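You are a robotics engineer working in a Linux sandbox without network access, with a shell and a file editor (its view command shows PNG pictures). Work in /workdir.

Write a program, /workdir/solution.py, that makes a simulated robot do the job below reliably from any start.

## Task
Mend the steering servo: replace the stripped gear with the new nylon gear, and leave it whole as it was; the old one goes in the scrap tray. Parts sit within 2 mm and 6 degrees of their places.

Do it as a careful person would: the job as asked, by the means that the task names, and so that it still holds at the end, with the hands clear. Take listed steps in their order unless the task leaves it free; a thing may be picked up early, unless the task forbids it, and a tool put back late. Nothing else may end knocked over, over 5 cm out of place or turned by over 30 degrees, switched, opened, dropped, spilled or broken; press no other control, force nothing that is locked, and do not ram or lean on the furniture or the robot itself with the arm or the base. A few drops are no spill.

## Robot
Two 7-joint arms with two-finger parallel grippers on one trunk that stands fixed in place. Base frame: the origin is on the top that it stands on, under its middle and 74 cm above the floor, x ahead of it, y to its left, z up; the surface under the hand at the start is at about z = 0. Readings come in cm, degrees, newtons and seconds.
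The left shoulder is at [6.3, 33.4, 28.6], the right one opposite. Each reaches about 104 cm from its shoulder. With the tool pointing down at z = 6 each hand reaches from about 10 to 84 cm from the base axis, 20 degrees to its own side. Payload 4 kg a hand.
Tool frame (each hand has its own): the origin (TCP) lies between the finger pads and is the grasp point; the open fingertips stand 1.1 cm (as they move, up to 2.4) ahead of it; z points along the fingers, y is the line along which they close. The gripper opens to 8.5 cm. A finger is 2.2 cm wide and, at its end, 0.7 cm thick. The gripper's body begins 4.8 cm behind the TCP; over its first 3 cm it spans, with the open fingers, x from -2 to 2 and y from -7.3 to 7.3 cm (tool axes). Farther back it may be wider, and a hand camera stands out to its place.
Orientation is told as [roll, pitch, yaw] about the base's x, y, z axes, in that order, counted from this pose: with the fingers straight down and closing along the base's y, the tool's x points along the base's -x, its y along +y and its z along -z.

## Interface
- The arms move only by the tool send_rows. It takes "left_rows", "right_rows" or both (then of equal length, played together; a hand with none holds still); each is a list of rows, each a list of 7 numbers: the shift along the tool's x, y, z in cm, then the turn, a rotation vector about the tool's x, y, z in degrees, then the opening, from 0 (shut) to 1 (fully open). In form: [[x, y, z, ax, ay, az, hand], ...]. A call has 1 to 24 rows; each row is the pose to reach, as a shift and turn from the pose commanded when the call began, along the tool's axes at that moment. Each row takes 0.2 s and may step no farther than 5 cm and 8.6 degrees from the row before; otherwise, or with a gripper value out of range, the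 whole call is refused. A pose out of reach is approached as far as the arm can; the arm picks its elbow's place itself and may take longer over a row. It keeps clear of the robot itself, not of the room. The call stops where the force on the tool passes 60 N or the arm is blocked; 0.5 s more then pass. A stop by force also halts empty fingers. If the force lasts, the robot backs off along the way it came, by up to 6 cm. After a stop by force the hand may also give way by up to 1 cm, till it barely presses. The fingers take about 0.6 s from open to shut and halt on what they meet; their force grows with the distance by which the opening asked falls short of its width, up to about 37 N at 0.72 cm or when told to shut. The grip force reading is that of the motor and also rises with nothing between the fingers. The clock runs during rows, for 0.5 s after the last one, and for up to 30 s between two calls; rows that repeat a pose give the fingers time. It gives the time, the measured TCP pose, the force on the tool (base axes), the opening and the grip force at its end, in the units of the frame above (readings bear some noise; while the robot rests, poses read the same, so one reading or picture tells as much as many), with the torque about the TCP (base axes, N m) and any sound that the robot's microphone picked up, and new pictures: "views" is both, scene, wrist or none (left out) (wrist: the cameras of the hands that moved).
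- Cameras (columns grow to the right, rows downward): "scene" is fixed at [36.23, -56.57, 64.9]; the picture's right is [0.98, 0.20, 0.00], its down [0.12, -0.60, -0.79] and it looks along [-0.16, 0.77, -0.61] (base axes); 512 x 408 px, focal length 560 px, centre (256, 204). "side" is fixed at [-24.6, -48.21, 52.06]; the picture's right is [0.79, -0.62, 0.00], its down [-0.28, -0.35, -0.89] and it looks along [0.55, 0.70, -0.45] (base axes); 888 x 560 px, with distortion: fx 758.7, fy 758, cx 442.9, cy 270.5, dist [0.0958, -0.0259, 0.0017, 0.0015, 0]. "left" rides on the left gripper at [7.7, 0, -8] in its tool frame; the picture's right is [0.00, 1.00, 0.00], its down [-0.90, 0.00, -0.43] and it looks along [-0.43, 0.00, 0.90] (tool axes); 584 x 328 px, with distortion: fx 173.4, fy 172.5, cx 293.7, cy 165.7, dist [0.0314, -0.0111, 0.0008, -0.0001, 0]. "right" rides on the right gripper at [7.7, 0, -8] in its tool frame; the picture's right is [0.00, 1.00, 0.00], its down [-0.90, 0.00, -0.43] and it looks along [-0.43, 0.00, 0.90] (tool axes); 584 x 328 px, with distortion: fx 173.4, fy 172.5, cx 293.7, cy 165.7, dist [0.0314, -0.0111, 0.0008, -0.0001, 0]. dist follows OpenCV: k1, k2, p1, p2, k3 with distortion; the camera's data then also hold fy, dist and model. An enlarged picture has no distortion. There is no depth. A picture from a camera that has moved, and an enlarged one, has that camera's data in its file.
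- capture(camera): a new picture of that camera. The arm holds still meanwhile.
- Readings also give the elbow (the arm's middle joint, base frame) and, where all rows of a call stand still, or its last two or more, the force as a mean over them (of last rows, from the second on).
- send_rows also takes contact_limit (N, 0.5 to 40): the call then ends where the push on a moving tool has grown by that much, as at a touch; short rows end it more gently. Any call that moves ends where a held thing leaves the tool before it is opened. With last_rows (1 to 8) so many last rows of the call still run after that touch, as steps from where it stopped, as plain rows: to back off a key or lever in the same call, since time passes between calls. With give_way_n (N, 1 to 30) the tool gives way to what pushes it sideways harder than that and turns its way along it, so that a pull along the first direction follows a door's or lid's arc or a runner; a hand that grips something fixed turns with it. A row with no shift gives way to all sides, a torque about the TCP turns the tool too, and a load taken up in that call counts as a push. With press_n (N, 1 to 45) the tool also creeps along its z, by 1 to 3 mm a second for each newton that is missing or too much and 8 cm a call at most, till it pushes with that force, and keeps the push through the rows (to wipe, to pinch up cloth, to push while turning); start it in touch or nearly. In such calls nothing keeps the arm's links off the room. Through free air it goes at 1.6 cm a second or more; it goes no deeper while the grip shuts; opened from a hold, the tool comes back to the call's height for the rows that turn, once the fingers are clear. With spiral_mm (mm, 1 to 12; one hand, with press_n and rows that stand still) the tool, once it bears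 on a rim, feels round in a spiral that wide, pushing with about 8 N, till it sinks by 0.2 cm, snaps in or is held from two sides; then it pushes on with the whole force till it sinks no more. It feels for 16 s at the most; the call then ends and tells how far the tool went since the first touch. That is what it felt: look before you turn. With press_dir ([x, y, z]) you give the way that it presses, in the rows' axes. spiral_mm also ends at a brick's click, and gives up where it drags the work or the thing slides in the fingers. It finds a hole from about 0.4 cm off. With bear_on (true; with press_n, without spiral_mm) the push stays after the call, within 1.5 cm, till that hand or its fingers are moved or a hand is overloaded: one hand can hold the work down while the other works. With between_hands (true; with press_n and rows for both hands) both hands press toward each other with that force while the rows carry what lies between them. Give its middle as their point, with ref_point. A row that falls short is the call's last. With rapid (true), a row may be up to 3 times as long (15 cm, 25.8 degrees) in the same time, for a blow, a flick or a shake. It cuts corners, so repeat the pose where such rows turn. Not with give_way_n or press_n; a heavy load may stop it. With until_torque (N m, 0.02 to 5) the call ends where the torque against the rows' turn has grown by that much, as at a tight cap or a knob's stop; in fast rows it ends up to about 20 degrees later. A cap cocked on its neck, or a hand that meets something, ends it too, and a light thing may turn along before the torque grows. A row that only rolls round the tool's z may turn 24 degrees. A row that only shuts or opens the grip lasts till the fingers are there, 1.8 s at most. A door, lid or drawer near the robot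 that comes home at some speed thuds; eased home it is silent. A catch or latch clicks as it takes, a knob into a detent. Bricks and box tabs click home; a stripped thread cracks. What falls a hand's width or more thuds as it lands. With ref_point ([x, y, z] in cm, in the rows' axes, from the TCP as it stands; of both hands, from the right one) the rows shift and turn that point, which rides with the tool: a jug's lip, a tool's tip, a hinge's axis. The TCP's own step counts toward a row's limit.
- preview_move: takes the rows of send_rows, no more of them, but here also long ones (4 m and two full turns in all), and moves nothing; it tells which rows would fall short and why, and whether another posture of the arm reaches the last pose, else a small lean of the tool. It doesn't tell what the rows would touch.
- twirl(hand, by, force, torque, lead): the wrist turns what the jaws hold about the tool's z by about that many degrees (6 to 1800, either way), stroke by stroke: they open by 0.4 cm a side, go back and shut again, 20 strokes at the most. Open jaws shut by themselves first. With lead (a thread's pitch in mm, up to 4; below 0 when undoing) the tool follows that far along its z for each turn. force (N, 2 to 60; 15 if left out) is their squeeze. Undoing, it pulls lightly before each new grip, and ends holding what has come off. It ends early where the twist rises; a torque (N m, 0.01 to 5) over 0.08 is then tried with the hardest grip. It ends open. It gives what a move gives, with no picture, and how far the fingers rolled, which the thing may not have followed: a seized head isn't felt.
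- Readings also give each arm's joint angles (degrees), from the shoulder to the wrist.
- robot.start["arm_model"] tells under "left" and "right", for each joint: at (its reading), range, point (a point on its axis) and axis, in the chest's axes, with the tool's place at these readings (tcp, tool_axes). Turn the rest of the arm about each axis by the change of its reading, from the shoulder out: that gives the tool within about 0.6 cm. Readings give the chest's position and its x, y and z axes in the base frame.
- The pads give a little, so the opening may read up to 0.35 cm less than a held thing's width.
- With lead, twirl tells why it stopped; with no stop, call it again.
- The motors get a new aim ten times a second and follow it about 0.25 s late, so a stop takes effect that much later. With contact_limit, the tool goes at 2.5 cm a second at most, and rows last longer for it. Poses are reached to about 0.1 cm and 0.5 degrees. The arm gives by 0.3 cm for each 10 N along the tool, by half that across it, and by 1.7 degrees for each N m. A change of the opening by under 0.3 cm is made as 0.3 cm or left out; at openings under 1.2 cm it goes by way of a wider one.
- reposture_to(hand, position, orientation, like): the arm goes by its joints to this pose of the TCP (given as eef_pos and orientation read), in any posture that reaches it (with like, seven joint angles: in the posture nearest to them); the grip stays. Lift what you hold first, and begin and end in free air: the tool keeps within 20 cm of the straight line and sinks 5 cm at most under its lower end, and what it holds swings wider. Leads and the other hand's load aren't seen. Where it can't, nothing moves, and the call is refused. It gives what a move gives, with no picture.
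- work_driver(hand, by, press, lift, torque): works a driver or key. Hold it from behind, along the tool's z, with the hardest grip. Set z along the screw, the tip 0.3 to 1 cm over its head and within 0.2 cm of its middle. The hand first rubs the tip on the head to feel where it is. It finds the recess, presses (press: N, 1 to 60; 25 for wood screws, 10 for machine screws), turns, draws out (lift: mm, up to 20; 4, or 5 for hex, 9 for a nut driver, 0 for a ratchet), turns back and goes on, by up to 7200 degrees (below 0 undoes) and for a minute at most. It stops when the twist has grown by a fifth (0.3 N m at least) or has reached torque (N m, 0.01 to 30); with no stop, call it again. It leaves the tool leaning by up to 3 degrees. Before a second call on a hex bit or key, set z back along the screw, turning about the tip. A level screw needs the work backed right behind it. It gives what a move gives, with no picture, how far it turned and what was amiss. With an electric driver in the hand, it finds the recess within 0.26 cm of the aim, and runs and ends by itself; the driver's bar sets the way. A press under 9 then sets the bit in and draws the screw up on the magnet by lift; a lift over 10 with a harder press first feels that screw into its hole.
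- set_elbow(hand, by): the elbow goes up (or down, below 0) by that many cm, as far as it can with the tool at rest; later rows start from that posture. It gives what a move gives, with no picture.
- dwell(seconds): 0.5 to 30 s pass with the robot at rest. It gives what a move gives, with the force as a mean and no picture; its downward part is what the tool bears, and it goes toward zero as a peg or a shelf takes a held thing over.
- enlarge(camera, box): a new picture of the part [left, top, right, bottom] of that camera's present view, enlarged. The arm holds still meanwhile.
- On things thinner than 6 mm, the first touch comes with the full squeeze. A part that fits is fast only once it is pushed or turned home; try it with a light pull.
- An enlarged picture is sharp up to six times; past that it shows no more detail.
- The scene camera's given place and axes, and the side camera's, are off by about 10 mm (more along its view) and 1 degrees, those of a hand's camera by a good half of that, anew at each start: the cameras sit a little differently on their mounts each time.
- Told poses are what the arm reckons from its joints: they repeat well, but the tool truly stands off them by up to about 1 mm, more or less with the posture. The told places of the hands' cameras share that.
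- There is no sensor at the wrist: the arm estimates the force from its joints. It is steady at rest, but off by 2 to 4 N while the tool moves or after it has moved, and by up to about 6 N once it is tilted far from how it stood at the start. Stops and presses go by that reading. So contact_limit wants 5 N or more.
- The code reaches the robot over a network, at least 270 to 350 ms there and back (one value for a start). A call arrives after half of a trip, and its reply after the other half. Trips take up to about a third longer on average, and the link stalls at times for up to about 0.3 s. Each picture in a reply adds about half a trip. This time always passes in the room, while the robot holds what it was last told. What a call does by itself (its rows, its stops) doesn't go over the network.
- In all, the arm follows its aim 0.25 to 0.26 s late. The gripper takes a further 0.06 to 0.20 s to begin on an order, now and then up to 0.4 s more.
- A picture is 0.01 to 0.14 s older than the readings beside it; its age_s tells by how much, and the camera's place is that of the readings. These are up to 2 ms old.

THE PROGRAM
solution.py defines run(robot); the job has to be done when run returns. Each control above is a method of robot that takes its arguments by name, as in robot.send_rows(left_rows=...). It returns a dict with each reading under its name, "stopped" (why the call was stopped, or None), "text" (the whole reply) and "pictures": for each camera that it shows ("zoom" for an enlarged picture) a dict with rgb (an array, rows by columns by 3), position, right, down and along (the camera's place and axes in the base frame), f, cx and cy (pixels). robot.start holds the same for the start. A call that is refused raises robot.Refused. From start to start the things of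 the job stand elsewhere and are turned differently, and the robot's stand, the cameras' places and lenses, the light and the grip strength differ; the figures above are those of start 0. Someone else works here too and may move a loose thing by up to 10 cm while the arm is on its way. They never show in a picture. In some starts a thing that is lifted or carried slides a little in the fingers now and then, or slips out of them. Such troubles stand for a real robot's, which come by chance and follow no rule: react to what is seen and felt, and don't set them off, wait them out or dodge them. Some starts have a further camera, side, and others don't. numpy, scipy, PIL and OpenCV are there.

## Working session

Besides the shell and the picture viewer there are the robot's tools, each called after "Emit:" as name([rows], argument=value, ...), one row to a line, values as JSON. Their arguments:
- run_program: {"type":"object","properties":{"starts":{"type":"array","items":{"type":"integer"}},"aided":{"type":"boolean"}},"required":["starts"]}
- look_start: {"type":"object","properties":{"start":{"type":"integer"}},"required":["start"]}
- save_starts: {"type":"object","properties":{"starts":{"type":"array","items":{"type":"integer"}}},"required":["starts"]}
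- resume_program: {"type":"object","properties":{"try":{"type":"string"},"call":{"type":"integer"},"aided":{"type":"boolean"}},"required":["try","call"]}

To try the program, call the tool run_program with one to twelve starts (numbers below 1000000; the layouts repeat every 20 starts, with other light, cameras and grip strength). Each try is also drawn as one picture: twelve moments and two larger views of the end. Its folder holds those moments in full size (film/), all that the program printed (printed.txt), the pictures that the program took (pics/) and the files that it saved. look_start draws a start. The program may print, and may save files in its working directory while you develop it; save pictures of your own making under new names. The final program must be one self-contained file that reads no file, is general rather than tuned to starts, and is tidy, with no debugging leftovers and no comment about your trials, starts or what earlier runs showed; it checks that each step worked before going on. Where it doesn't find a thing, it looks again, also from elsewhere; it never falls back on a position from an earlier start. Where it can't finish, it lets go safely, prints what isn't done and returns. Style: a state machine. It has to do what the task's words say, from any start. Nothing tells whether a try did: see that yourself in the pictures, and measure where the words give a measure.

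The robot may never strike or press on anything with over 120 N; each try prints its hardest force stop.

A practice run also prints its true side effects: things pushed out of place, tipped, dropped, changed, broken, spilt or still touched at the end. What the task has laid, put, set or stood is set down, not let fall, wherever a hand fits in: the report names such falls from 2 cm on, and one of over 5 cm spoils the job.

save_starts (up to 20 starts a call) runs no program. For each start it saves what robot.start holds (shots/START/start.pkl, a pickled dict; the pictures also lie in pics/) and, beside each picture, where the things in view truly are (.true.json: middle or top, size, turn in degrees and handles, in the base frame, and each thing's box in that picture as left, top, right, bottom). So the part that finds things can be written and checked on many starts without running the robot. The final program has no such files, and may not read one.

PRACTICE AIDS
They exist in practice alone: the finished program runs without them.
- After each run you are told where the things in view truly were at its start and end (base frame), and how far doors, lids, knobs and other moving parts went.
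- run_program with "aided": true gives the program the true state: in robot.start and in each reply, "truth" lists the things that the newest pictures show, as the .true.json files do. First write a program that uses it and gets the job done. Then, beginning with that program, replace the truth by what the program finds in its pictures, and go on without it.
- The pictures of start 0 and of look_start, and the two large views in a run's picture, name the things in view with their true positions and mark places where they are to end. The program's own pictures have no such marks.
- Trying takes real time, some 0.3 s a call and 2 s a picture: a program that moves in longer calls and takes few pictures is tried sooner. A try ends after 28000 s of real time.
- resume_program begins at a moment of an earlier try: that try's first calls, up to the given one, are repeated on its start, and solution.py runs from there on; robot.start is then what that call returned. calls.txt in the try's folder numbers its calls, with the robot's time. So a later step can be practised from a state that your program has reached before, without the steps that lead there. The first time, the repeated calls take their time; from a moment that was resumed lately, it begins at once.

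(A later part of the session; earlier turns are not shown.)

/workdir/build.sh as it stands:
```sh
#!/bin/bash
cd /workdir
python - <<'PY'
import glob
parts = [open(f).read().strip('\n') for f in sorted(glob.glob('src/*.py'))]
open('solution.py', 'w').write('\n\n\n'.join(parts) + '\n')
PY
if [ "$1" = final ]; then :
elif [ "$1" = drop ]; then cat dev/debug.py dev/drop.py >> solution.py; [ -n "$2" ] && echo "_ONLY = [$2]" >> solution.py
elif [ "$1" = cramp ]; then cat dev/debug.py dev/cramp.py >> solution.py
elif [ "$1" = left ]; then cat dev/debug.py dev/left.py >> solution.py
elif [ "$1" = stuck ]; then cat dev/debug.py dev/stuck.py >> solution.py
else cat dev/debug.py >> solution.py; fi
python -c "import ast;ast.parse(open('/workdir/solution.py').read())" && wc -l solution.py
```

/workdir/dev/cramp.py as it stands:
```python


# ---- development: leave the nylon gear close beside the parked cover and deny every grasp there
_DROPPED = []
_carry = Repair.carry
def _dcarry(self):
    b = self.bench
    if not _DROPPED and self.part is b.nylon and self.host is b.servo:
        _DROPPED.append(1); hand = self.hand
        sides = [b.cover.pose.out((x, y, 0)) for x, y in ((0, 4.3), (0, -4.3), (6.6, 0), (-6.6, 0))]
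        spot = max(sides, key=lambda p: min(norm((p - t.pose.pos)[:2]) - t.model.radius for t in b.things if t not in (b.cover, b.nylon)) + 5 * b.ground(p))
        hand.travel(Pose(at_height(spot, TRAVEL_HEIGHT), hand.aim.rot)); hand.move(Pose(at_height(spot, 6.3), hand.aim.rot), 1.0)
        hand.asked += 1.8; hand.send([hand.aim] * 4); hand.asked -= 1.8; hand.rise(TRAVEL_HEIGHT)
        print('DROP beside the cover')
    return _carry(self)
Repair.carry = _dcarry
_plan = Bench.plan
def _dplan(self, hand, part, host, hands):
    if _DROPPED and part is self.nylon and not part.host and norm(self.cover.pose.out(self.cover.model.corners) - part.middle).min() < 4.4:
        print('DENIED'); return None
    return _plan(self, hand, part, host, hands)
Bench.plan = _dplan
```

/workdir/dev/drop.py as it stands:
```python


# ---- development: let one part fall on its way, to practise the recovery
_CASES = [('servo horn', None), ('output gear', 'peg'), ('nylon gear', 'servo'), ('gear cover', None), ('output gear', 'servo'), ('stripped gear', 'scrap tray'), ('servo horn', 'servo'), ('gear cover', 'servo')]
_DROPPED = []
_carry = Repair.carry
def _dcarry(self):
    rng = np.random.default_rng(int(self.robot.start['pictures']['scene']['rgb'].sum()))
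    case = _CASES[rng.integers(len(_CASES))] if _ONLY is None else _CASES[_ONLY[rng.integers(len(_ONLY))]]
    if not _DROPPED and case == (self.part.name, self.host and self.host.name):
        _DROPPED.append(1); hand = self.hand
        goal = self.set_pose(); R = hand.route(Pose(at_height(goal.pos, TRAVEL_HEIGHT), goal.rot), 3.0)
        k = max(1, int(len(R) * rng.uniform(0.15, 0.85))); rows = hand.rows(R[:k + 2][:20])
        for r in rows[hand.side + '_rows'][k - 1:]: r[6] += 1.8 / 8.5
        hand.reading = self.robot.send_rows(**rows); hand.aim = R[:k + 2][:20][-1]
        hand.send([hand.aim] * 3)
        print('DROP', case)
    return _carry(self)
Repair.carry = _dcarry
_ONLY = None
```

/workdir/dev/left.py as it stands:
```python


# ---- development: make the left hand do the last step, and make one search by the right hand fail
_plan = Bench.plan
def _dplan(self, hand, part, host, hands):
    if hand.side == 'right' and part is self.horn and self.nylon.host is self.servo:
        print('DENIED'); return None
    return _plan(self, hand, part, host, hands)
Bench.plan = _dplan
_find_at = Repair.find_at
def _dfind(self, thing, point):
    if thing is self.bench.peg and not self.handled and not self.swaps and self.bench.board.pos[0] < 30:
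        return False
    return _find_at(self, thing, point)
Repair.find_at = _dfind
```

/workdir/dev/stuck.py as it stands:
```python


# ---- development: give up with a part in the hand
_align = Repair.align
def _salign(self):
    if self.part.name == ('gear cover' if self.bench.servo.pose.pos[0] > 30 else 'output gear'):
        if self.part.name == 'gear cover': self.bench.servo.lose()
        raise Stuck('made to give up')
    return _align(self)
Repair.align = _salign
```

Emit:
run_program(starts=[102,101,104], aided=true)

```text
start 102: the program ran to its end; ended at 532 s after 384 calls; force stops 0; side effects: none; picture: runs/048_start102/film.png
truly, at the start (base frame, cm): steering servo middle [39.9, 14.8, 4.2], turned -132.0 degrees; nylon gear middle [30.4, 4.8, 1.9], turned 139.0 degrees; gear cover middle [40.0, 14.9, 6.5], turned -132.0 degrees; blue servo horn middle [38.7, 13.5, 8.5], turned -132.0 degrees; scrap tray top [23.0, -3.4, 1.5], turned -162.0 degrees; leaflet middle [49.5, -11.4, 13.3], turned -137.0 degrees; scrap tray middle [23.0, -3.4, 2.4], turned -162.0 degrees; repair board middle [36.0, 10.3, 1.4], turned -129.0 degrees; teal club t-shirt middle [69.5, 43.9, 4.3], its own corners (two of the hem, then the upper outer ends) [[77.9, 53.2, 0.9], [69.2, 41.3, 0.2], [69.0, 58.2, 0.3], [79.7, 45.3, 0.1]], the middle of its top edge [58.3, 36.7, 1.1], 13% lying open
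truly, at the end (base frame, cm): steering servo middle [39.9, 14.8, 4.2], turned -132.0 degrees; nylon gear middle [39.9, 14.8, 6.3], turned 168.0 degrees; gear cover middle [40.0, 14.9, 6.5], turned -132.0 degrees; blue servo horn middle [38.8, 13.5, 8.5], turned -133.0 degrees; stripped gear middle [23.1, -3.4, 2.3], turned -101.0 degrees; scrap tray top [23.0, -3.4, 1.5], turned -162.0 degrees; repair board middle [36.0, 10.3, 1.4], turned -129.0 degrees; leaflet middle [49.5, -11.4, 13.3], turned -137.0 degrees; scrap tray middle [23.0, -3.4, 2.4], turned -162.0 degrees
NYLON [39.8, 14.8, 6.3] 0
DENIED
The servo is mended.

start 101: the program ran to its end; ended at 498 s after 323 calls; force stops 0; side effects: none; picture: runs/048_start101/film.png
truly, at the start (base frame, cm): steering servo middle [35.2, 24.0, 4.2], turned -164.0 degrees; nylon gear middle [20.5, 1.9, 1.9], turned 172.0 degrees; gear cover middle [35.4, 24.0, 6.5], turned -164.0 degrees; blue servo horn middle [33.6, 23.5, 8.5], turned -164.0 degrees; scrap tray top [7.1, 8.2, 1.5], turned -55.0 degrees; leaflet middle [44.6, 1.8, 13.3], turned -137.0 degrees; repair board middle [26.2, 16.6, 1.4], turned -132.0 degrees; scrap tray middle [7.1, 8.2, 2.4], turned -55.0 degrees; teal club t-shirt middle [62.4, 51.0, 4.3], its own corners (two of the hem, then the upper outer ends) [[70.8, 60.3, 0.9], [62.2, 48.4, 0.2], [61.9, 65.3, 0.3], [72.7, 52.3, 0.1]], the middle of its top edge [51.2, 43.8, 1.1], 13% lying open
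truly, at the end (base frame, cm): steering servo middle [35.2, 23.9, 4.2], turned -163.0 degrees; nylon gear middle [35.2, 23.9, 6.3], turned 140.0 degrees; gear cover middle [35.4, 24.0, 6.5], turned -163.0 degrees; blue servo horn middle [33.6, 23.5, 8.5], turned -163.0 degrees; stripped gear middle [7.2, 8.2, 2.3], turned -160.0 degrees; scrap tray top [7.1, 8.2, 1.5], turned -55.0 degrees; repair board middle [26.2, 16.6, 1.4], turned -132.0 degrees; leaflet middle [44.6, 1.8, 13.3], turned -137.0 degrees; scrap tray middle [7.1, 8.2, 2.4], turned -55.0 degrees; teal club t-shirt middle [62.4, 51.0, 4.3], its own corners (two of the hem, then the upper outer ends) [[70.8, 60.3, 0.9], [62.2, 48.4, 0.2], [61.9, 65.3, 0.3], [72.7, 52.3, 0.1]], the middle of its top edge [51.2, 43.8, 1.1], 13% lying open
ALIGN: the servo horn slid in the fingers
NYLON [35.2, 24.0, 6.3] 0
The servo is mended.

start 104: the program ran to its end; ended at 481 s after 325 calls; force stops 0; side effects: none; picture: runs/048_start104/film.png
truly, at the start (base frame, cm): steering servo middle [21.1, 9.0, 4.2], turned -152.0 degrees; nylon gear middle [11.9, -18.3, 1.9], turned 42.0 degrees; gear cover middle [21.3, 9.1, 6.5], turned -152.0 degrees; blue servo horn middle [19.6, 8.2, 8.5], turned -152.0 degrees; scrap tray top [24.1, -15.0, 1.5], turned -92.0 degrees; leaflet middle [47.7, 6.7, 13.3], turned -87.0 degrees; scrap tray middle [24.1, -15.0, 2.4], turned -92.0 degrees; repair board middle [20.2, 1.2, 1.4], turned -92.0 degrees
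truly, at the end (base frame, cm): steering servo middle [21.1, 9.0, 4.2], turned -152.0 degrees; nylon gear middle [21.1, 9.0, 6.3], turned 88.0 degrees; gear cover middle [21.3, 9.1, 6.5], turned -152.0 degrees; blue servo horn middle [19.7, 8.2, 8.5], turned -152.0 degrees; stripped gear middle [24.1, -15.0, 2.3], turned 160.0 degrees; scrap tray top [24.1, -15.0, 1.5], turned -92.0 degrees; repair board middle [20.2, 1.2, 1.4], turned -92.0 degrees; leaflet middle [47.7, 6.7, 13.3], turned -87.0 degrees; scrap tray middle [24.1, -15.0, 2.4], turned -92.0 degrees
ALIGN: the stripped gear slid in the fingers
NYLON [21.1, 9.0, 6.3] 0
The servo is mended.
```

```bash
cd /workdir && for s in 102 101 104; do echo == $s; grep -E "SWAP|SEARCH|INSPECT|CALIB|WITHDRAW|GRASP" runs/048_start$s/log.txt | awk '{printf "%s %s %s %s; ", $1,$2,$3,$4}'; echo; done; cp -r src dev/src_048; ./build.sh final; awk 'length>100' solution.py; python -m pyflakes solution.py 2>&1 | head; grep -n "open(\|pickle\|truth\|import " solution.py
```

```text
== 102
0.0 SEARCH right servo; 13.9 CALIBRATE right None; 43.2 SEARCH right scrap; 54.0 SEARCH right peg; 63.5 SEARCH right nylon; 83.0 GRASP right servo; 121.9 GRASP right gear; 160.6 GRASP right output; 204.8 GRASP right stripped; 251.5 GRASP right nylon; 293.2 GRASP right output; 335.1 GRASP right gear; 388.5 SWAP right servo; 4.8 CALIBRATE left servo; 447.2 GRASP left servo; 475.1 INSPECT left None; 478.9 SWAP left None; 398.0 INSPECT right None; 526.3 WITHDRAW right None; 
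== 101
0.0 SEARCH right servo; 12.2 CALIBRATE right None; 40.0 SEARCH right scrap; 51.1 SEARCH right peg; 84.3 SWAP right None; 3.1 CALIBRATE left None; 119.7 SEARCH left peg; 130.5 SEARCH left nylon; 150.1 GRASP left servo; 198.1 GRASP left gear; 236.3 GRASP left output; 278.7 GRASP left stripped; 322.5 GRASP left nylon; 364.8 GRASP left output; 402.9 GRASP left gear; 450.1 GRASP left servo; 477.7 INSPECT left None; 492.7 WITHDRAW left None; 
== 104
0.0 SEARCH right servo; 15.9 CALIBRATE right None; 44.7 SEARCH right scrap; 55.0 SEARCH right peg; 85.1 SWAP right None; 6.5 CALIBRATE left None; 123.8 SEARCH left peg; 133.6 SEARCH left nylon; 152.3 GRASP left servo; 185.5 GRASP left gear; 220.8 GRASP left output; 261.8 GRASP left stripped; 313.6 GRASP left nylon; 354.3 GRASP left output; 390.4 GRASP left gear; 436.9 GRASP left servo; 462.9 INSPECT left None; 476.0 WITHDRAW left None; 
2065 solution.py
python3.13: No module named pyflakes
8:from copy import copy
9:from dataclasses import dataclass
10:from enum import Enum, auto
11:from itertools import product
13:import cv2
14:import numpy as np
15:from scipy.optimize import least_squares, linprog
16:from scipy.spatial.transform import Rotation
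```

Emit:
run_program(starts=[160,161,162,163,164,165,166,167,168,169,170,171])

```text
start 160: the program ran to its end; ended at 424 s after 273 calls; force stops 0; side effects: none; picture: runs/049_start160/film.png
truly, at the start (base frame, cm): steering servo middle [27.2, 9.8, 4.2], turned -100.0 degrees; nylon gear middle [23.6, -11.6, 1.9], turned -4.0 degrees; gear cover middle [27.3, 10.0, 6.5], turned -100.0 degrees; blue servo horn middle [26.9, 8.1, 8.5], turned -100.0 degrees; scrap tray top [14.4, -2.9, 1.1], turned -15.0 degrees; leaflet middle [50.9, 12.0, 13.3], turned -94.0 degrees; repair board middle [25.9, 6.4, 1.4], turned -86.0 degrees; scrap tray middle [14.3, -2.9, 2.0], turned -15.0 degrees; teal club t-shirt middle [28.2, 60.2, 4.3], its own corners (two of the hem, then the upper outer ends) [[27.5, 72.7, 0.9], [29.8, 58.2, 0.2], [17.6, 69.9, 0.3], [34.4, 68.4, 0.1]], the middle of its top edge [25.3, 47.2, 1.1], 13% lying open
truly, at the end (base frame, cm): steering servo middle [27.2, 9.7, 4.2], turned -99.0 degrees; nylon gear middle [27.1, 9.7, 6.3], turned 21.0 degrees; gear cover middle [27.2, 9.9, 6.5], turned -99.0 degrees; blue servo horn middle [26.9, 8.1, 8.5], turned -100.0 degrees; stripped gear middle [12.7, -4.4, 1.7], turned -93.0 degrees; scrap tray top [13.1, -4.1, 1.0], turned 2.0 degrees; repair board middle [25.9, 6.4, 1.4], turned -86.0 degrees; leaflet middle [50.9, 12.0, 13.3], turned -94.0 degrees; scrap tray middle [12.9, -4.1, 1.9], turned 2.0 degrees; teal club t-shirt middle [28.2, 60.2, 4.3], its own corners (two of the hem, then the upper outer ends) [[27.5, 72.7, 0.9], [29.8, 58.2, 0.2], [17.6, 69.9, 0.3], [34.4, 68.4, 0.1]], the middle of its top edge [25.3, 47.2, 1.1], 13% lying open
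LAY: something slipped out of the right hand
The servo is mended.

start 161: the program ran to its end; ended at 432 s after 267 calls; force stops 0; side effects: none; picture: runs/049_start161/film.png
truly, at the start (base frame, cm): steering servo middle [35.2, 24.0, 4.2], turned -164.0 degrees; nylon gear middle [20.5, 1.9, 1.9], turned 172.0 degrees; gear cover middle [35.4, 24.0, 6.5], turned -164.0 degrees; blue servo horn middle [33.6, 23.5, 8.5], turned -164.0 degrees; scrap tray top [7.1, 8.2, 1.5], turned -55.0 degrees; leaflet middle [44.6, 1.8, 13.3], turned -137.0 degrees; teal club t-shirt middle [62.4, 51.0, 4.3], its own corners (two of the hem, then the upper outer ends) [[70.8, 60.3, 0.9], [62.2, 48.4, 0.2], [61.9, 65.3, 0.3], [72.7, 52.3, 0.1]], the middle of its top edge [51.2, 43.8, 1.1], 13% lying open; repair board middle [26.2, 16.6, 1.4], turned -132.0 degrees; scrap tray middle [7.1, 8.2, 2.4], turned -55.0 degrees
truly, at the end (base frame, cm): steering servo middle [35.2, 23.9, 4.2], turned -163.0 degrees; nylon gear middle [35.2, 23.9, 6.3], turned 166.0 degrees; gear cover middle [35.4, 24.0, 6.5], turned -163.0 degrees; blue servo horn middle [33.6, 23.5, 8.5], turned -163.0 degrees; stripped gear middle [7.1, 8.1, 2.3], turned -141.0 degrees; scrap tray top [7.1, 8.2, 1.5], turned -55.0 degrees; repair board middle [26.2, 16.6, 1.4], turned -132.0 degrees; leaflet middle [44.6, 1.8, 13.3], turned -137.0 degrees; scrap tray middle [7.1, 8.2, 2.4], turned -55.0 degrees; teal club t-shirt middle [62.4, 51.0, 4.3], its own corners (two of the hem, then the upper outer ends) [[70.8, 60.3, 0.9], [62.2, 48.4, 0.2], [61.9, 65.3, 0.3], [72.7, 52.3, 0.1]], the middle of its top edge [51.2, 43.8, 1.1], 13% lying open
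The servo is mended.

start 162: the program ran to its end; ended at 445 s after 271 calls; force stops 0; side effects: none; picture: runs/049_start162/film.png
truly, at the start (base frame, cm): steering servo middle [39.9, 14.8, 4.2], turned -132.0 degrees; nylon gear middle [30.4, 4.8, 1.9], turned 139.0 degrees; gear cover middle [40.0, 14.9, 6.5], turned -132.0 degrees; blue servo horn middle [38.7, 13.5, 8.5], turned -132.0 degrees; scrap tray top [23.0, -3.4, 1.5], turned -162.0 degrees; leaflet middle [49.5, -11.4, 13.3], turned -137.0 degrees; scrap tray middle [23.0, -3.4, 2.4], turned -162.0 degrees; repair board middle [36.0, 10.3, 1.4], turned -129.0 degrees; teal club t-shirt middle [69.5, 43.9, 4.3], its own corners (two of the hem, then the upper outer ends) [[77.9, 53.2, 0.9], [69.2, 41.3, 0.2], [69.0, 58.2, 0.3], [79.7, 45.3, 0.1]], the middle of its top edge [58.3, 36.7, 1.1], 13% lying open
truly, at the end (base frame, cm): steering servo middle [39.9, 14.7, 4.2], turned -132.0 degrees; nylon gear middle [39.9, 14.6, 6.3], turned 168.0 degrees; gear cover middle [40.0, 14.8, 6.5], turned -132.0 degrees; blue servo horn middle [38.7, 13.4, 8.5], turned -132.0 degrees; stripped gear middle [23.1, -3.4, 2.3], turned -80.0 degrees; scrap tray top [23.0, -3.4, 1.5], turned -162.0 degrees; repair board middle [36.0, 10.3, 1.4], turned -129.0 degrees; leaflet middle [49.5, -11.4, 13.3], turned -137.0 degrees; scrap tray middle [23.0, -3.4, 2.4], turned -162.0 degrees
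The servo is mended.

start 163: the program ran to its end; ended at 426 s after 273 calls; force stops 0; side effects: none; picture: runs/049_start163/film.png
truly, at the start (base frame, cm): steering servo middle [27.1, -4.2, 4.2], turned -137.0 degrees; nylon gear middle [20.5, 4.1, 1.9], turned 103.0 degrees; gear cover middle [27.3, -4.1, 6.5], turned -137.0 degrees; blue servo horn middle [25.9, -5.4, 8.5], turned -137.0 degrees; scrap tray top [35.3, 6.8, 1.5], turned -150.0 degrees; leaflet middle [45.3, -14.7, 13.3], turned -139.0 degrees; scrap tray middle [35.3, 6.8, 2.4], turned -150.0 degrees; teal club t-shirt middle [62.4, 36.8, 4.3], its own corners (two of the hem, then the upper outer ends) [[70.8, 46.1, 0.9], [62.2, 34.3, 0.2], [61.9, 51.2, 0.3], [72.7, 38.2, 0.1]], the middle of its top edge [51.2, 29.7, 1.1], 13% lying open; repair board middle [26.7, 0.1, 1.4], turned -132.0 degrees
truly, at the end (base frame, cm): steering servo middle [27.1, -4.2, 4.2], turned -137.0 degrees; nylon gear middle [27.1, -4.2, 6.3], turned 13.0 degrees; gear cover middle [27.2, -4.1, 6.5], turned -137.0 degrees; blue servo horn middle [25.8, -5.4, 8.5], turned -137.0 degrees; stripped gear middle [35.4, 6.8, 2.3], turned -80.0 degrees; scrap tray top [35.3, 6.9, 1.5], turned -150.0 degrees; repair board middle [26.7, 0.2, 1.4], turned -132.0 degrees; leaflet middle [45.3, -14.7, 13.3], turned -139.0 degrees; scrap tray middle [35.3, 6.9, 2.4], turned -150.0 degrees
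The servo is mended.

start 164: the program ran to its end; ended at 416 s after 273 calls; force stops 0; side effects: none; picture: runs/049_start164/film.png
truly, at the start (base frame, cm): steering servo middle [21.1, 9.0, 4.2], turned -152.0 degrees; nylon gear middle [11.9, -18.3, 1.9], turned 42.0 degrees; gear cover middle [21.3, 9.1, 6.5], turned -152.0 degrees; blue servo horn middle [19.6, 8.2, 8.5], turned -152.0 degrees; scrap tray top [24.1, -15.0, 1.5], turned -92.0 degrees; leaflet middle [47.7, 6.7, 13.3], turned -87.0 degrees; scrap tray middle [24.1, -15.0, 2.4], turned -92.0 degrees; repair board middle [20.2, 1.2, 1.4], turned -92.0 degrees
truly, at the end (base frame, cm): steering servo middle [21.2, 9.0, 4.2], turned -152.0 degrees; nylon gear middle [21.2, 9.0, 6.3], turned -2.0 degrees; gear cover middle [21.3, 9.1, 6.5], turned -152.0 degrees; blue servo horn middle [19.7, 8.3, 8.5], turned -152.0 degrees; stripped gear middle [24.2, -14.9, 2.3], turned 180.0 degrees; scrap tray top [24.1, -14.9, 1.5], turned -92.0 degrees; repair board middle [20.2, 1.2, 1.4], turned -92.0 degrees; leaflet middle [47.7, 6.7, 13.3], turned -87.0 degrees; scrap tray middle [24.1, -14.9, 2.4], turned -92.0 degrees; teal club t-shirt middle [23.1, 55.2, 4.3], its own corners (two of the hem, then the upper outer ends) [[22.5, 67.7, 0.9], [24.7, 53.2, 0.2], [12.6, 64.9, 0.3], [29.4, 63.4, 0.1]], the middle of its top edge [20.3, 42.2, 1.1], 13% lying open
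The servo is mended.

start 165: the program ran to its end; ended at 505 s after 311 calls; force stops 0; side effects: none; picture: runs/049_start165/film.png
truly, at the start (base frame, cm): steering servo middle [32.1, 7.8, 4.2], turned -143.0 degrees; nylon gear middle [24.7, 12.2, 1.9], turned -45.0 degrees; gear cover middle [32.3, 8.0, 6.5], turned -143.0 degrees; blue servo horn middle [30.8, 6.8, 8.5], turned -143.0 degrees; scrap tray top [22.9, -4.1, 1.5], turned -66.0 degrees; leaflet middle [45.9, -8.2, 13.3], turned -133.0 degrees; scrap tray middle [22.9, -4.1, 2.4], turned -66.0 degrees; repair board middle [29.4, 9.3, 1.4], turned -137.0 degrees; teal club t-shirt middle [62.4, 43.9, 4.3], its own corners (two of the hem, then the upper outer ends) [[70.8, 53.2, 0.9], [62.2, 41.3, 0.2], [61.9, 58.2, 0.3], [72.7, 45.3, 0.1]], the middle of its top edge [51.2, 36.7, 1.1], 13% lying open
truly, at the end (base frame, cm): steering servo middle [32.1, 7.9, 4.2], turned -143.0 degrees; nylon gear middle [32.1, 7.9, 6.3], turned -23.0 degrees; gear cover middle [32.3, 8.0, 6.5], turned -143.0 degrees; blue servo horn middle [30.8, 6.9, 8.5], turned -143.0 degrees; stripped gear middle [22.8, -4.1, 2.3], turned -140.0 degrees; scrap tray top [22.9, -4.1, 1.5], turned -66.0 degrees; repair board middle [29.4, 9.3, 1.4], turned -137.0 degrees; leaflet middle [45.9, -8.2, 13.3], turned -133.0 degrees; scrap tray middle [22.9, -4.1, 2.4], turned -66.0 degrees
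APPROACH: the gear cover is not where it was
The servo is mended.

start 166: the program ran to its end; ended at 418 s after 271 calls; force stops 0; side effects: none; picture: runs/049_start166/film.png
truly, at the start (base frame, cm): steering servo middle [35.4, 12.7, 4.2], turned 176.0 degrees; nylon gear middle [23.7, 8.1, 1.9], turned -51.0 degrees; gear cover middle [35.6, 12.7, 6.5], turned 176.0 degrees; blue servo horn middle [33.7, 12.8, 8.5], turned 176.0 degrees; scrap tray top [14.4, -2.4, 1.5], turned 70.0 degrees; leaflet middle [50.0, -7.8, 13.3], turned -129.0 degrees; teal club t-shirt middle [69.5, 43.9, 4.3], its own corners (two of the hem, then the upper outer ends) [[77.9, 53.2, 0.9], [69.2, 41.3, 0.2], [69.0, 58.2, 0.3], [79.7, 45.3, 0.1]], the middle of its top edge [58.3, 36.7, 1.1], 13% lying open; repair board middle [31.7, 10.0, 1.4], turned -129.0 degrees; scrap tray middle [14.4, -2.4, 2.4], turned 70.0 degrees
truly, at the end (base frame, cm): steering servo middle [35.4, 12.7, 4.2], turned 176.0 degrees; nylon gear middle [35.4, 12.7, 6.3], turned -95.0 degrees; gear cover middle [35.6, 12.7, 6.5], turned 176.0 degrees; blue servo horn middle [33.8, 12.9, 8.5], turned 176.0 degrees; stripped gear middle [14.4, -2.4, 2.3], turned 159.0 degrees; scrap tray top [14.4, -2.4, 1.5], turned 70.0 degrees; repair board middle [31.7, 10.1, 1.4], turned -129.0 degrees; leaflet middle [50.0, -7.8, 13.3], turned -129.0 degrees; scrap tray middle [14.4, -2.4, 2.4], turned 70.0 degrees
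The servo is mended.

start 167: the program ran to its end; ended at 438 s after 276 calls; force stops 0; side effects: none; picture: runs/049_start167/film.png
truly, at the start (base frame, cm): steering servo middle [32.2, 18.0, 4.2], turned -91.0 degrees; nylon gear middle [26.2, -12.3, 1.9], turned 162.0 degrees; gear cover middle [32.2, 18.2, 6.5], turned -91.0 degrees; blue servo horn middle [32.2, 16.3, 8.5], turned -91.0 degrees; scrap tray top [22.3, 4.3, 1.5], turned 66.0 degrees; leaflet middle [54.0, 6.2, 13.3], turned -86.0 degrees; repair board middle [30.2, 6.7, 1.4], turned -88.0 degrees; scrap tray middle [22.3, 4.3, 2.4], turned 66.0 degrees; teal club t-shirt middle [33.1, 55.2, 4.3], its own corners (two of the hem, then the upper outer ends) [[32.5, 67.7, 0.9], [34.7, 53.2, 0.2], [22.6, 64.9, 0.3], [39.4, 63.4, 0.1]], the middle of its top edge [30.3, 42.2, 1.1], 13% lying open
truly, at the end (base frame, cm): steering servo middle [32.0, 17.9, 4.2], turned -91.0 degrees; nylon gear middle [31.9, 17.9, 6.3], turned 119.0 degrees; gear cover middle [32.0, 18.1, 6.5], turned -91.0 degrees; blue servo horn middle [31.9, 16.2, 8.5], turned -91.0 degrees; stripped gear middle [22.3, 4.4, 2.3], turned -20.0 degrees; scrap tray top [22.3, 4.3, 1.5], turned 66.0 degrees; repair board middle [30.2, 6.7, 1.4], turned -88.0 degrees; scrap tray middle [22.3, 4.3, 2.4], turned 66.0 degrees; leaflet middle [54.0, 6.2, 13.3], turned -86.0 degrees; teal club t-shirt middle [33.1, 55.2, 4.3], its own corners (two of the hem, then the upper outer ends) [[32.5, 67.7, 0.9], [34.7, 53.2, 0.2], [22.6, 64.9, 0.3], [39.4, 63.4, 0.1]], the middle of its top edge [30.3, 42.2, 1.1], 13% lying open
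The servo is mended.

start 168: the program ran to its end; ended at 462 s after 281 calls; force stops 0; side effects: none; picture: runs/049_start168/film.png
truly, at the start (base frame, cm): steering servo middle [33.5, 20.2, 4.2], turned -138.0 degrees; nylon gear middle [19.6, 5.9, 0.9], turned -162.0 degrees; gear cover middle [33.6, 20.3, 6.5], turned -138.0 degrees; blue servo horn middle [32.2, 19.1, 8.5], turned -138.0 degrees; scrap tray top [33.0, 6.5, 1.5], turned -172.0 degrees; scrap tray middle [33.0, 6.5, 2.4], turned -172.0 degrees; repair board middle [31.4, 11.6, 1.4], turned -102.0 degrees; leaflet middle [58.4, 16.7, 13.3], turned -92.0 degrees; teal club t-shirt middle [33.2, 65.2, 4.3], its own corners (two of the hem, then the upper outer ends) [[32.5, 77.7, 0.9], [34.8, 63.2, 0.2], [22.6, 74.9, 0.3], [39.4, 73.4, 0.1]], the middle of its top edge [30.3, 52.2, 1.1], 13% lying open
truly, at the end (base frame, cm): steering servo middle [33.5, 20.1, 4.2], turned -138.0 degrees; nylon gear middle [33.5, 20.2, 6.3], turned -108.0 degrees; gear cover middle [33.6, 20.3, 6.5], turned -138.0 degrees; blue servo horn middle [32.2, 19.0, 8.5], turned -138.0 degrees; stripped gear middle [33.0, 6.5, 2.3], turned -80.0 degrees; scrap tray top [33.0, 6.5, 1.5], turned -172.0 degrees; repair board middle [31.4, 11.6, 1.4], turned -102.0 degrees; scrap tray middle [33.0, 6.5, 2.4], turned -172.0 degrees; leaflet middle [58.4, 16.7, 13.3], turned -92.0 degrees
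The servo is mended.

start 169: the program ran to its end; ended at 467 s after 303 calls; force stops 0; side effects: none; picture: runs/049_start169/film.png
truly, at the start (base frame, cm): steering servo middle [30.5, 13.5, 4.2], turned -126.0 degrees; nylon gear middle [20.1, -9.3, 1.9], turned 2.0 degrees; gear cover middle [30.6, 13.7, 6.5], turned -126.0 degrees; blue servo horn middle [29.5, 12.2, 8.5], turned -126.0 degrees; scrap tray top [13.6, 1.6, 1.1], turned 114.0 degrees; leaflet middle [53.6, 7.2, 13.3], turned -90.0 degrees; repair board middle [27.3, 6.5, 1.4], turned -100.0 degrees; scrap tray middle [13.5, 1.6, 2.0], turned 114.0 degrees; teal club t-shirt middle [28.2, 60.2, 4.3], its own corners (two of the hem, then the upper outer ends) [[27.5, 72.7, 0.9], [29.8, 58.2, 0.2], [17.6, 69.9, 0.3], [34.4, 68.4, 0.1]], the middle of its top edge [25.3, 47.2, 1.1], 13% lying open
truly, at the end (base frame, cm): steering servo middle [30.5, 13.5, 4.2], turned -126.0 degrees; nylon gear middle [30.5, 13.5, 6.3], turned 24.0 degrees; gear cover middle [30.7, 13.7, 6.5], turned -126.0 degrees; blue servo horn middle [29.6, 12.1, 8.5], turned -126.0 degrees; stripped gear middle [11.6, 2.8, 1.6], turned -169.0 degrees; scrap tray top [13.8, 2.9, 1.1], turned 104.0 degrees; repair board middle [27.4, 6.5, 1.4], turned -100.0 degrees; leaflet middle [53.6, 7.2, 13.3], turned -90.0 degrees; scrap tray middle [13.7, 2.9, 2.0], turned 104.0 degrees; teal club t-shirt middle [28.2, 60.2, 4.3], its own corners (two of the hem, then the upper outer ends) [[27.5, 72.7, 0.9], [29.8, 58.2, 0.2], [17.6, 69.9, 0.3], [34.4, 68.4, 0.1]], the middle of its top edge [25.3, 47.2, 1.1], 13% lying open
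The servo is mended.

start 170: the program ran to its end; ended at 459 s after 278 calls; force stops 0; side effects: none; picture: runs/049_start170/film.png
truly, at the start (base frame, cm): steering servo middle [40.3, 17.1, 4.2], turned -137.0 degrees; nylon gear middle [16.8, -2.7, 1.9], turned -78.0 degrees; gear cover middle [40.5, 17.2, 6.5], turned -137.0 degrees; blue servo horn middle [39.1, 15.9, 8.5], turned -137.0 degrees; scrap tray top [35.8, -0.1, 1.5], turned -34.0 degrees; leaflet middle [49.4, -10.7, 13.3], turned -134.0 degrees; teal club t-shirt middle [69.5, 43.9, 4.3], its own corners (two of the hem, then the upper outer ends) [[77.9, 53.2, 0.9], [69.2, 41.3, 0.2], [69.0, 58.2, 0.3], [79.7, 45.3, 0.1]], the middle of its top edge [58.3, 36.7, 1.1], 13% lying open; scrap tray middle [35.8, -0.1, 2.4], turned -34.0 degrees; repair board middle [34.8, 7.8, 1.4], turned -134.0 degrees
truly, at the end (base frame, cm): steering servo middle [40.3, 17.1, 4.2], turned -137.0 degrees; nylon gear middle [40.3, 17.1, 6.3], turned -107.0 degrees; gear cover middle [40.5, 17.2, 6.5], turned -137.0 degrees; blue servo horn middle [39.1, 15.9, 8.5], turned -137.0 degrees; stripped gear middle [35.8, 0.0, 2.3], turned -120.0 degrees; scrap tray top [35.8, -0.1, 1.5], turned -34.0 degrees; repair board middle [34.8, 7.8, 1.4], turned -134.0 degrees; scrap tray middle [35.8, -0.1, 2.4], turned -34.0 degrees; leaflet middle [49.4, -10.7, 13.3], turned -134.0 degrees
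The servo is mended.

start 171: the program ran to its end; ended at 568 s after 327 calls; force stops 0; side effects: none; picture: runs/049_start171/film.png
truly, at the start (base frame, cm): steering servo middle [35.3, 10.5, 4.2], turned -126.0 degrees; nylon gear middle [44.6, 8.3, 1.9], turned -176.0 degrees; gear cover middle [35.4, 10.7, 6.5], turned -126.0 degrees; blue servo horn middle [34.3, 9.1, 8.5], turned -126.0 degrees; scrap tray top [27.2, -5.1, 1.5], turned 39.0 degrees; leaflet middle [49.6, -11.3, 13.3], turned -136.0 degrees; teal club t-shirt middle [69.5, 43.9, 4.3], its own corners (two of the hem, then the upper outer ends) [[77.9, 53.2, 0.9], [69.2, 41.3, 0.2], [69.0, 58.2, 0.3], [79.7, 45.3, 0.1]], the middle of its top edge [58.3, 36.7, 1.1], 13% lying open; scrap tray middle [27.2, -5.1, 2.4], turned 39.0 degrees; repair board middle [33.9, 9.1, 1.4], turned -128.0 degrees
truly, at the end (base frame, cm): steering servo middle [35.4, 10.4, 4.2], turned -127.0 degrees; nylon gear middle [35.4, 10.4, 6.3], turned 113.0 degrees; gear cover middle [35.5, 10.6, 6.5], turned -127.0 degrees; blue servo horn middle [34.4, 9.0, 8.5], turned -127.0 degrees; stripped gear middle [27.3, -5.0, 2.3], turned -60.0 degrees; scrap tray top [27.3, -5.1, 1.5], turned 39.0 degrees; repair board middle [33.9, 9.1, 1.4], turned -128.0 degrees; scrap tray middle [27.3, -5.1, 2.4], turned 39.0 degrees; leaflet middle [49.6, -11.3, 13.3], turned -136.0 degrees
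SNAP: the gear cover did not snap home
The servo is mended.
```

View /workdir/runs/049_start169/film.png

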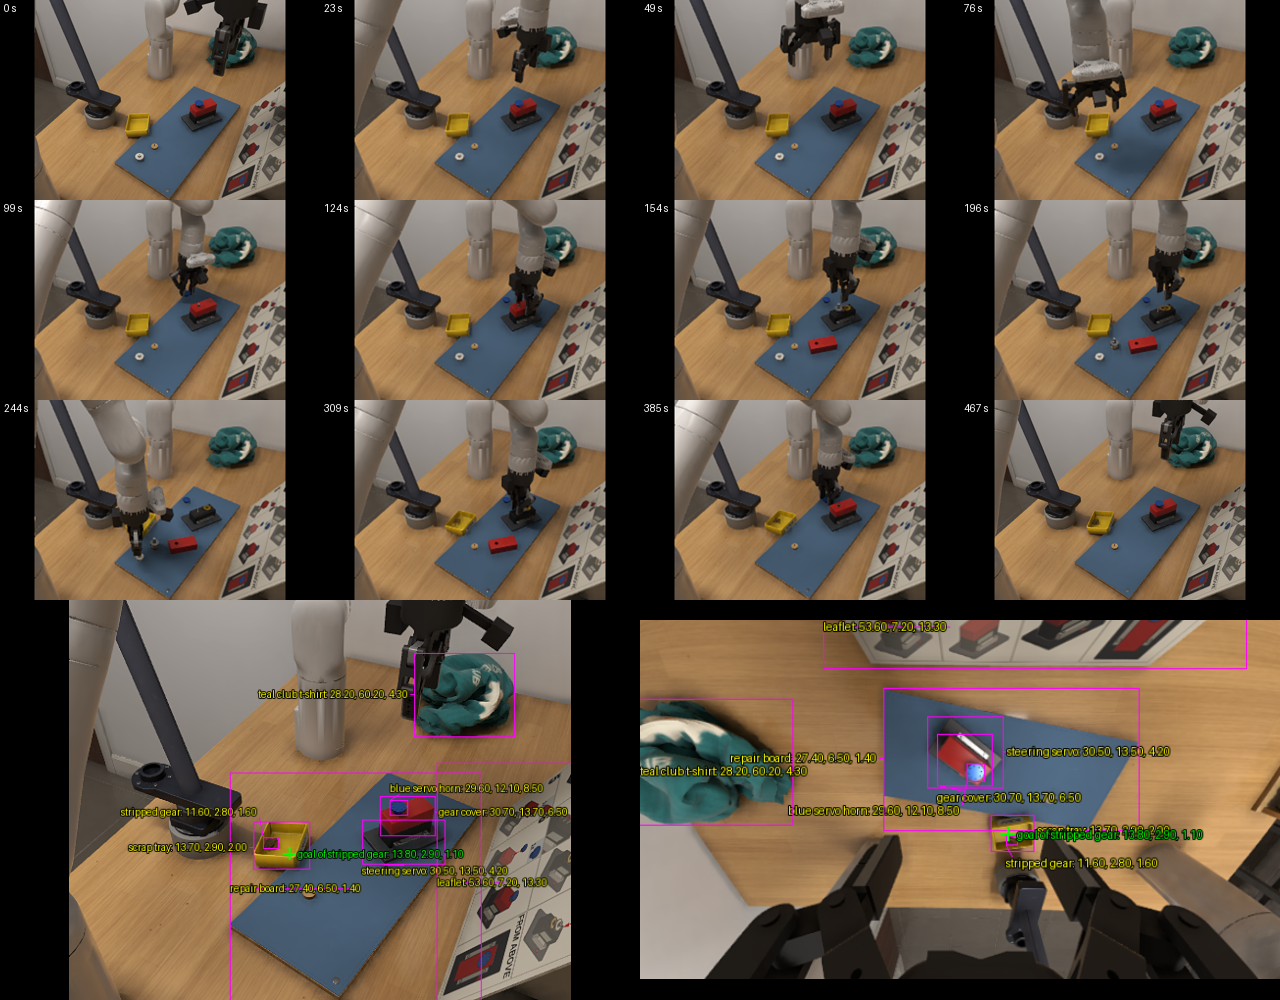

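View /workdir/runs/049_start160/film.png

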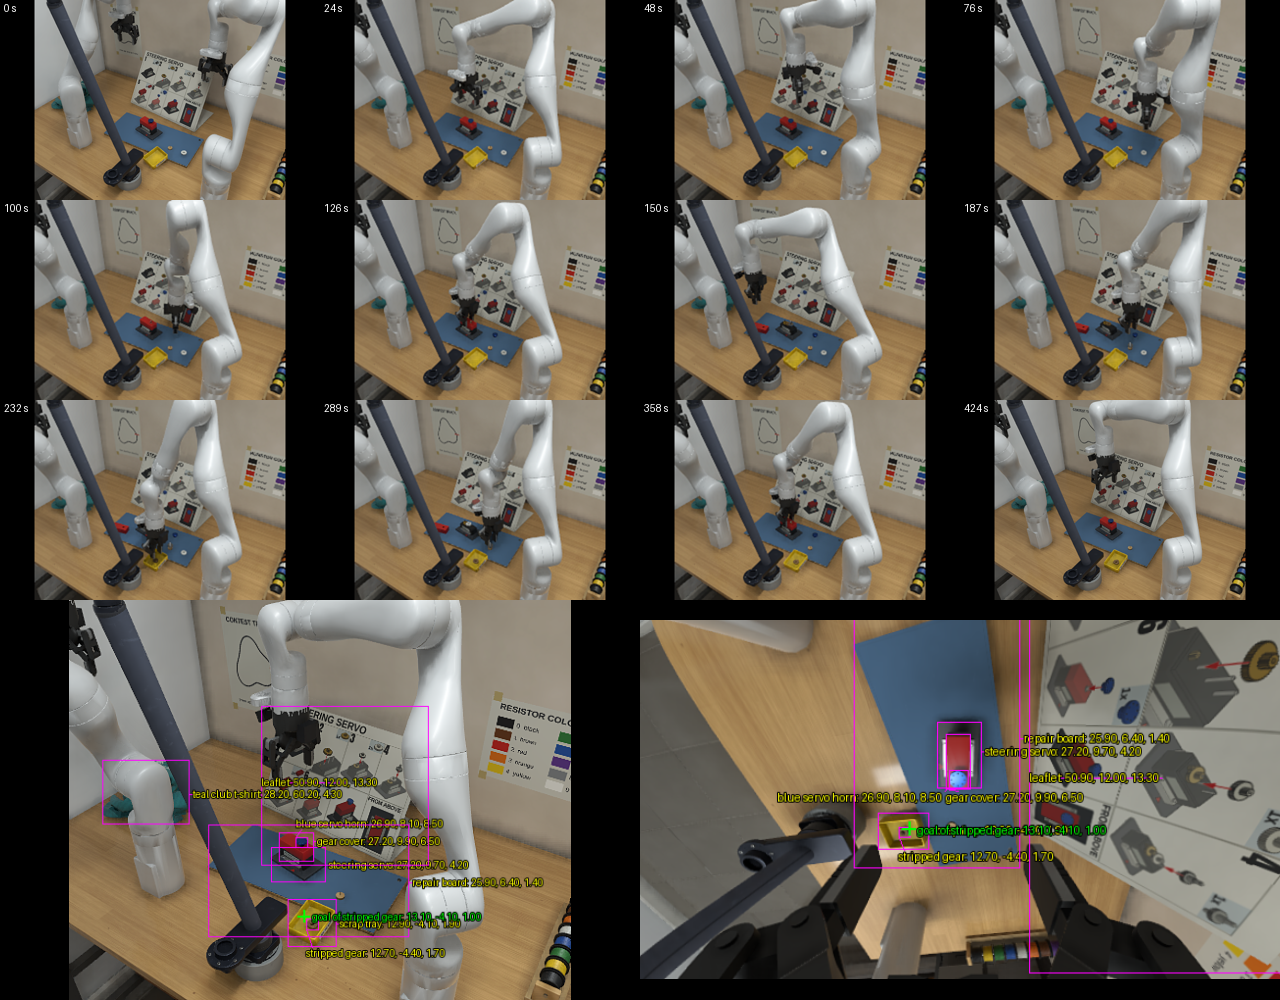

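```bash
cd /workdir && md5sum solution.py && cp solution.py dev/solution_049.py && tail -5 solution.py && ls runs/049_start160 && grep -n -i "left the tool" runs/049_start160/calls.txt | cut -c1-300
```

```text
9ee5137aad6c1a3502234e9a0116cecd  solution.py
    return offsets[odds.argmax()]


def run(robot):
    Repair(robot).run()
calls.txt
film
film.png
pics
printed.txt
solution.py
```

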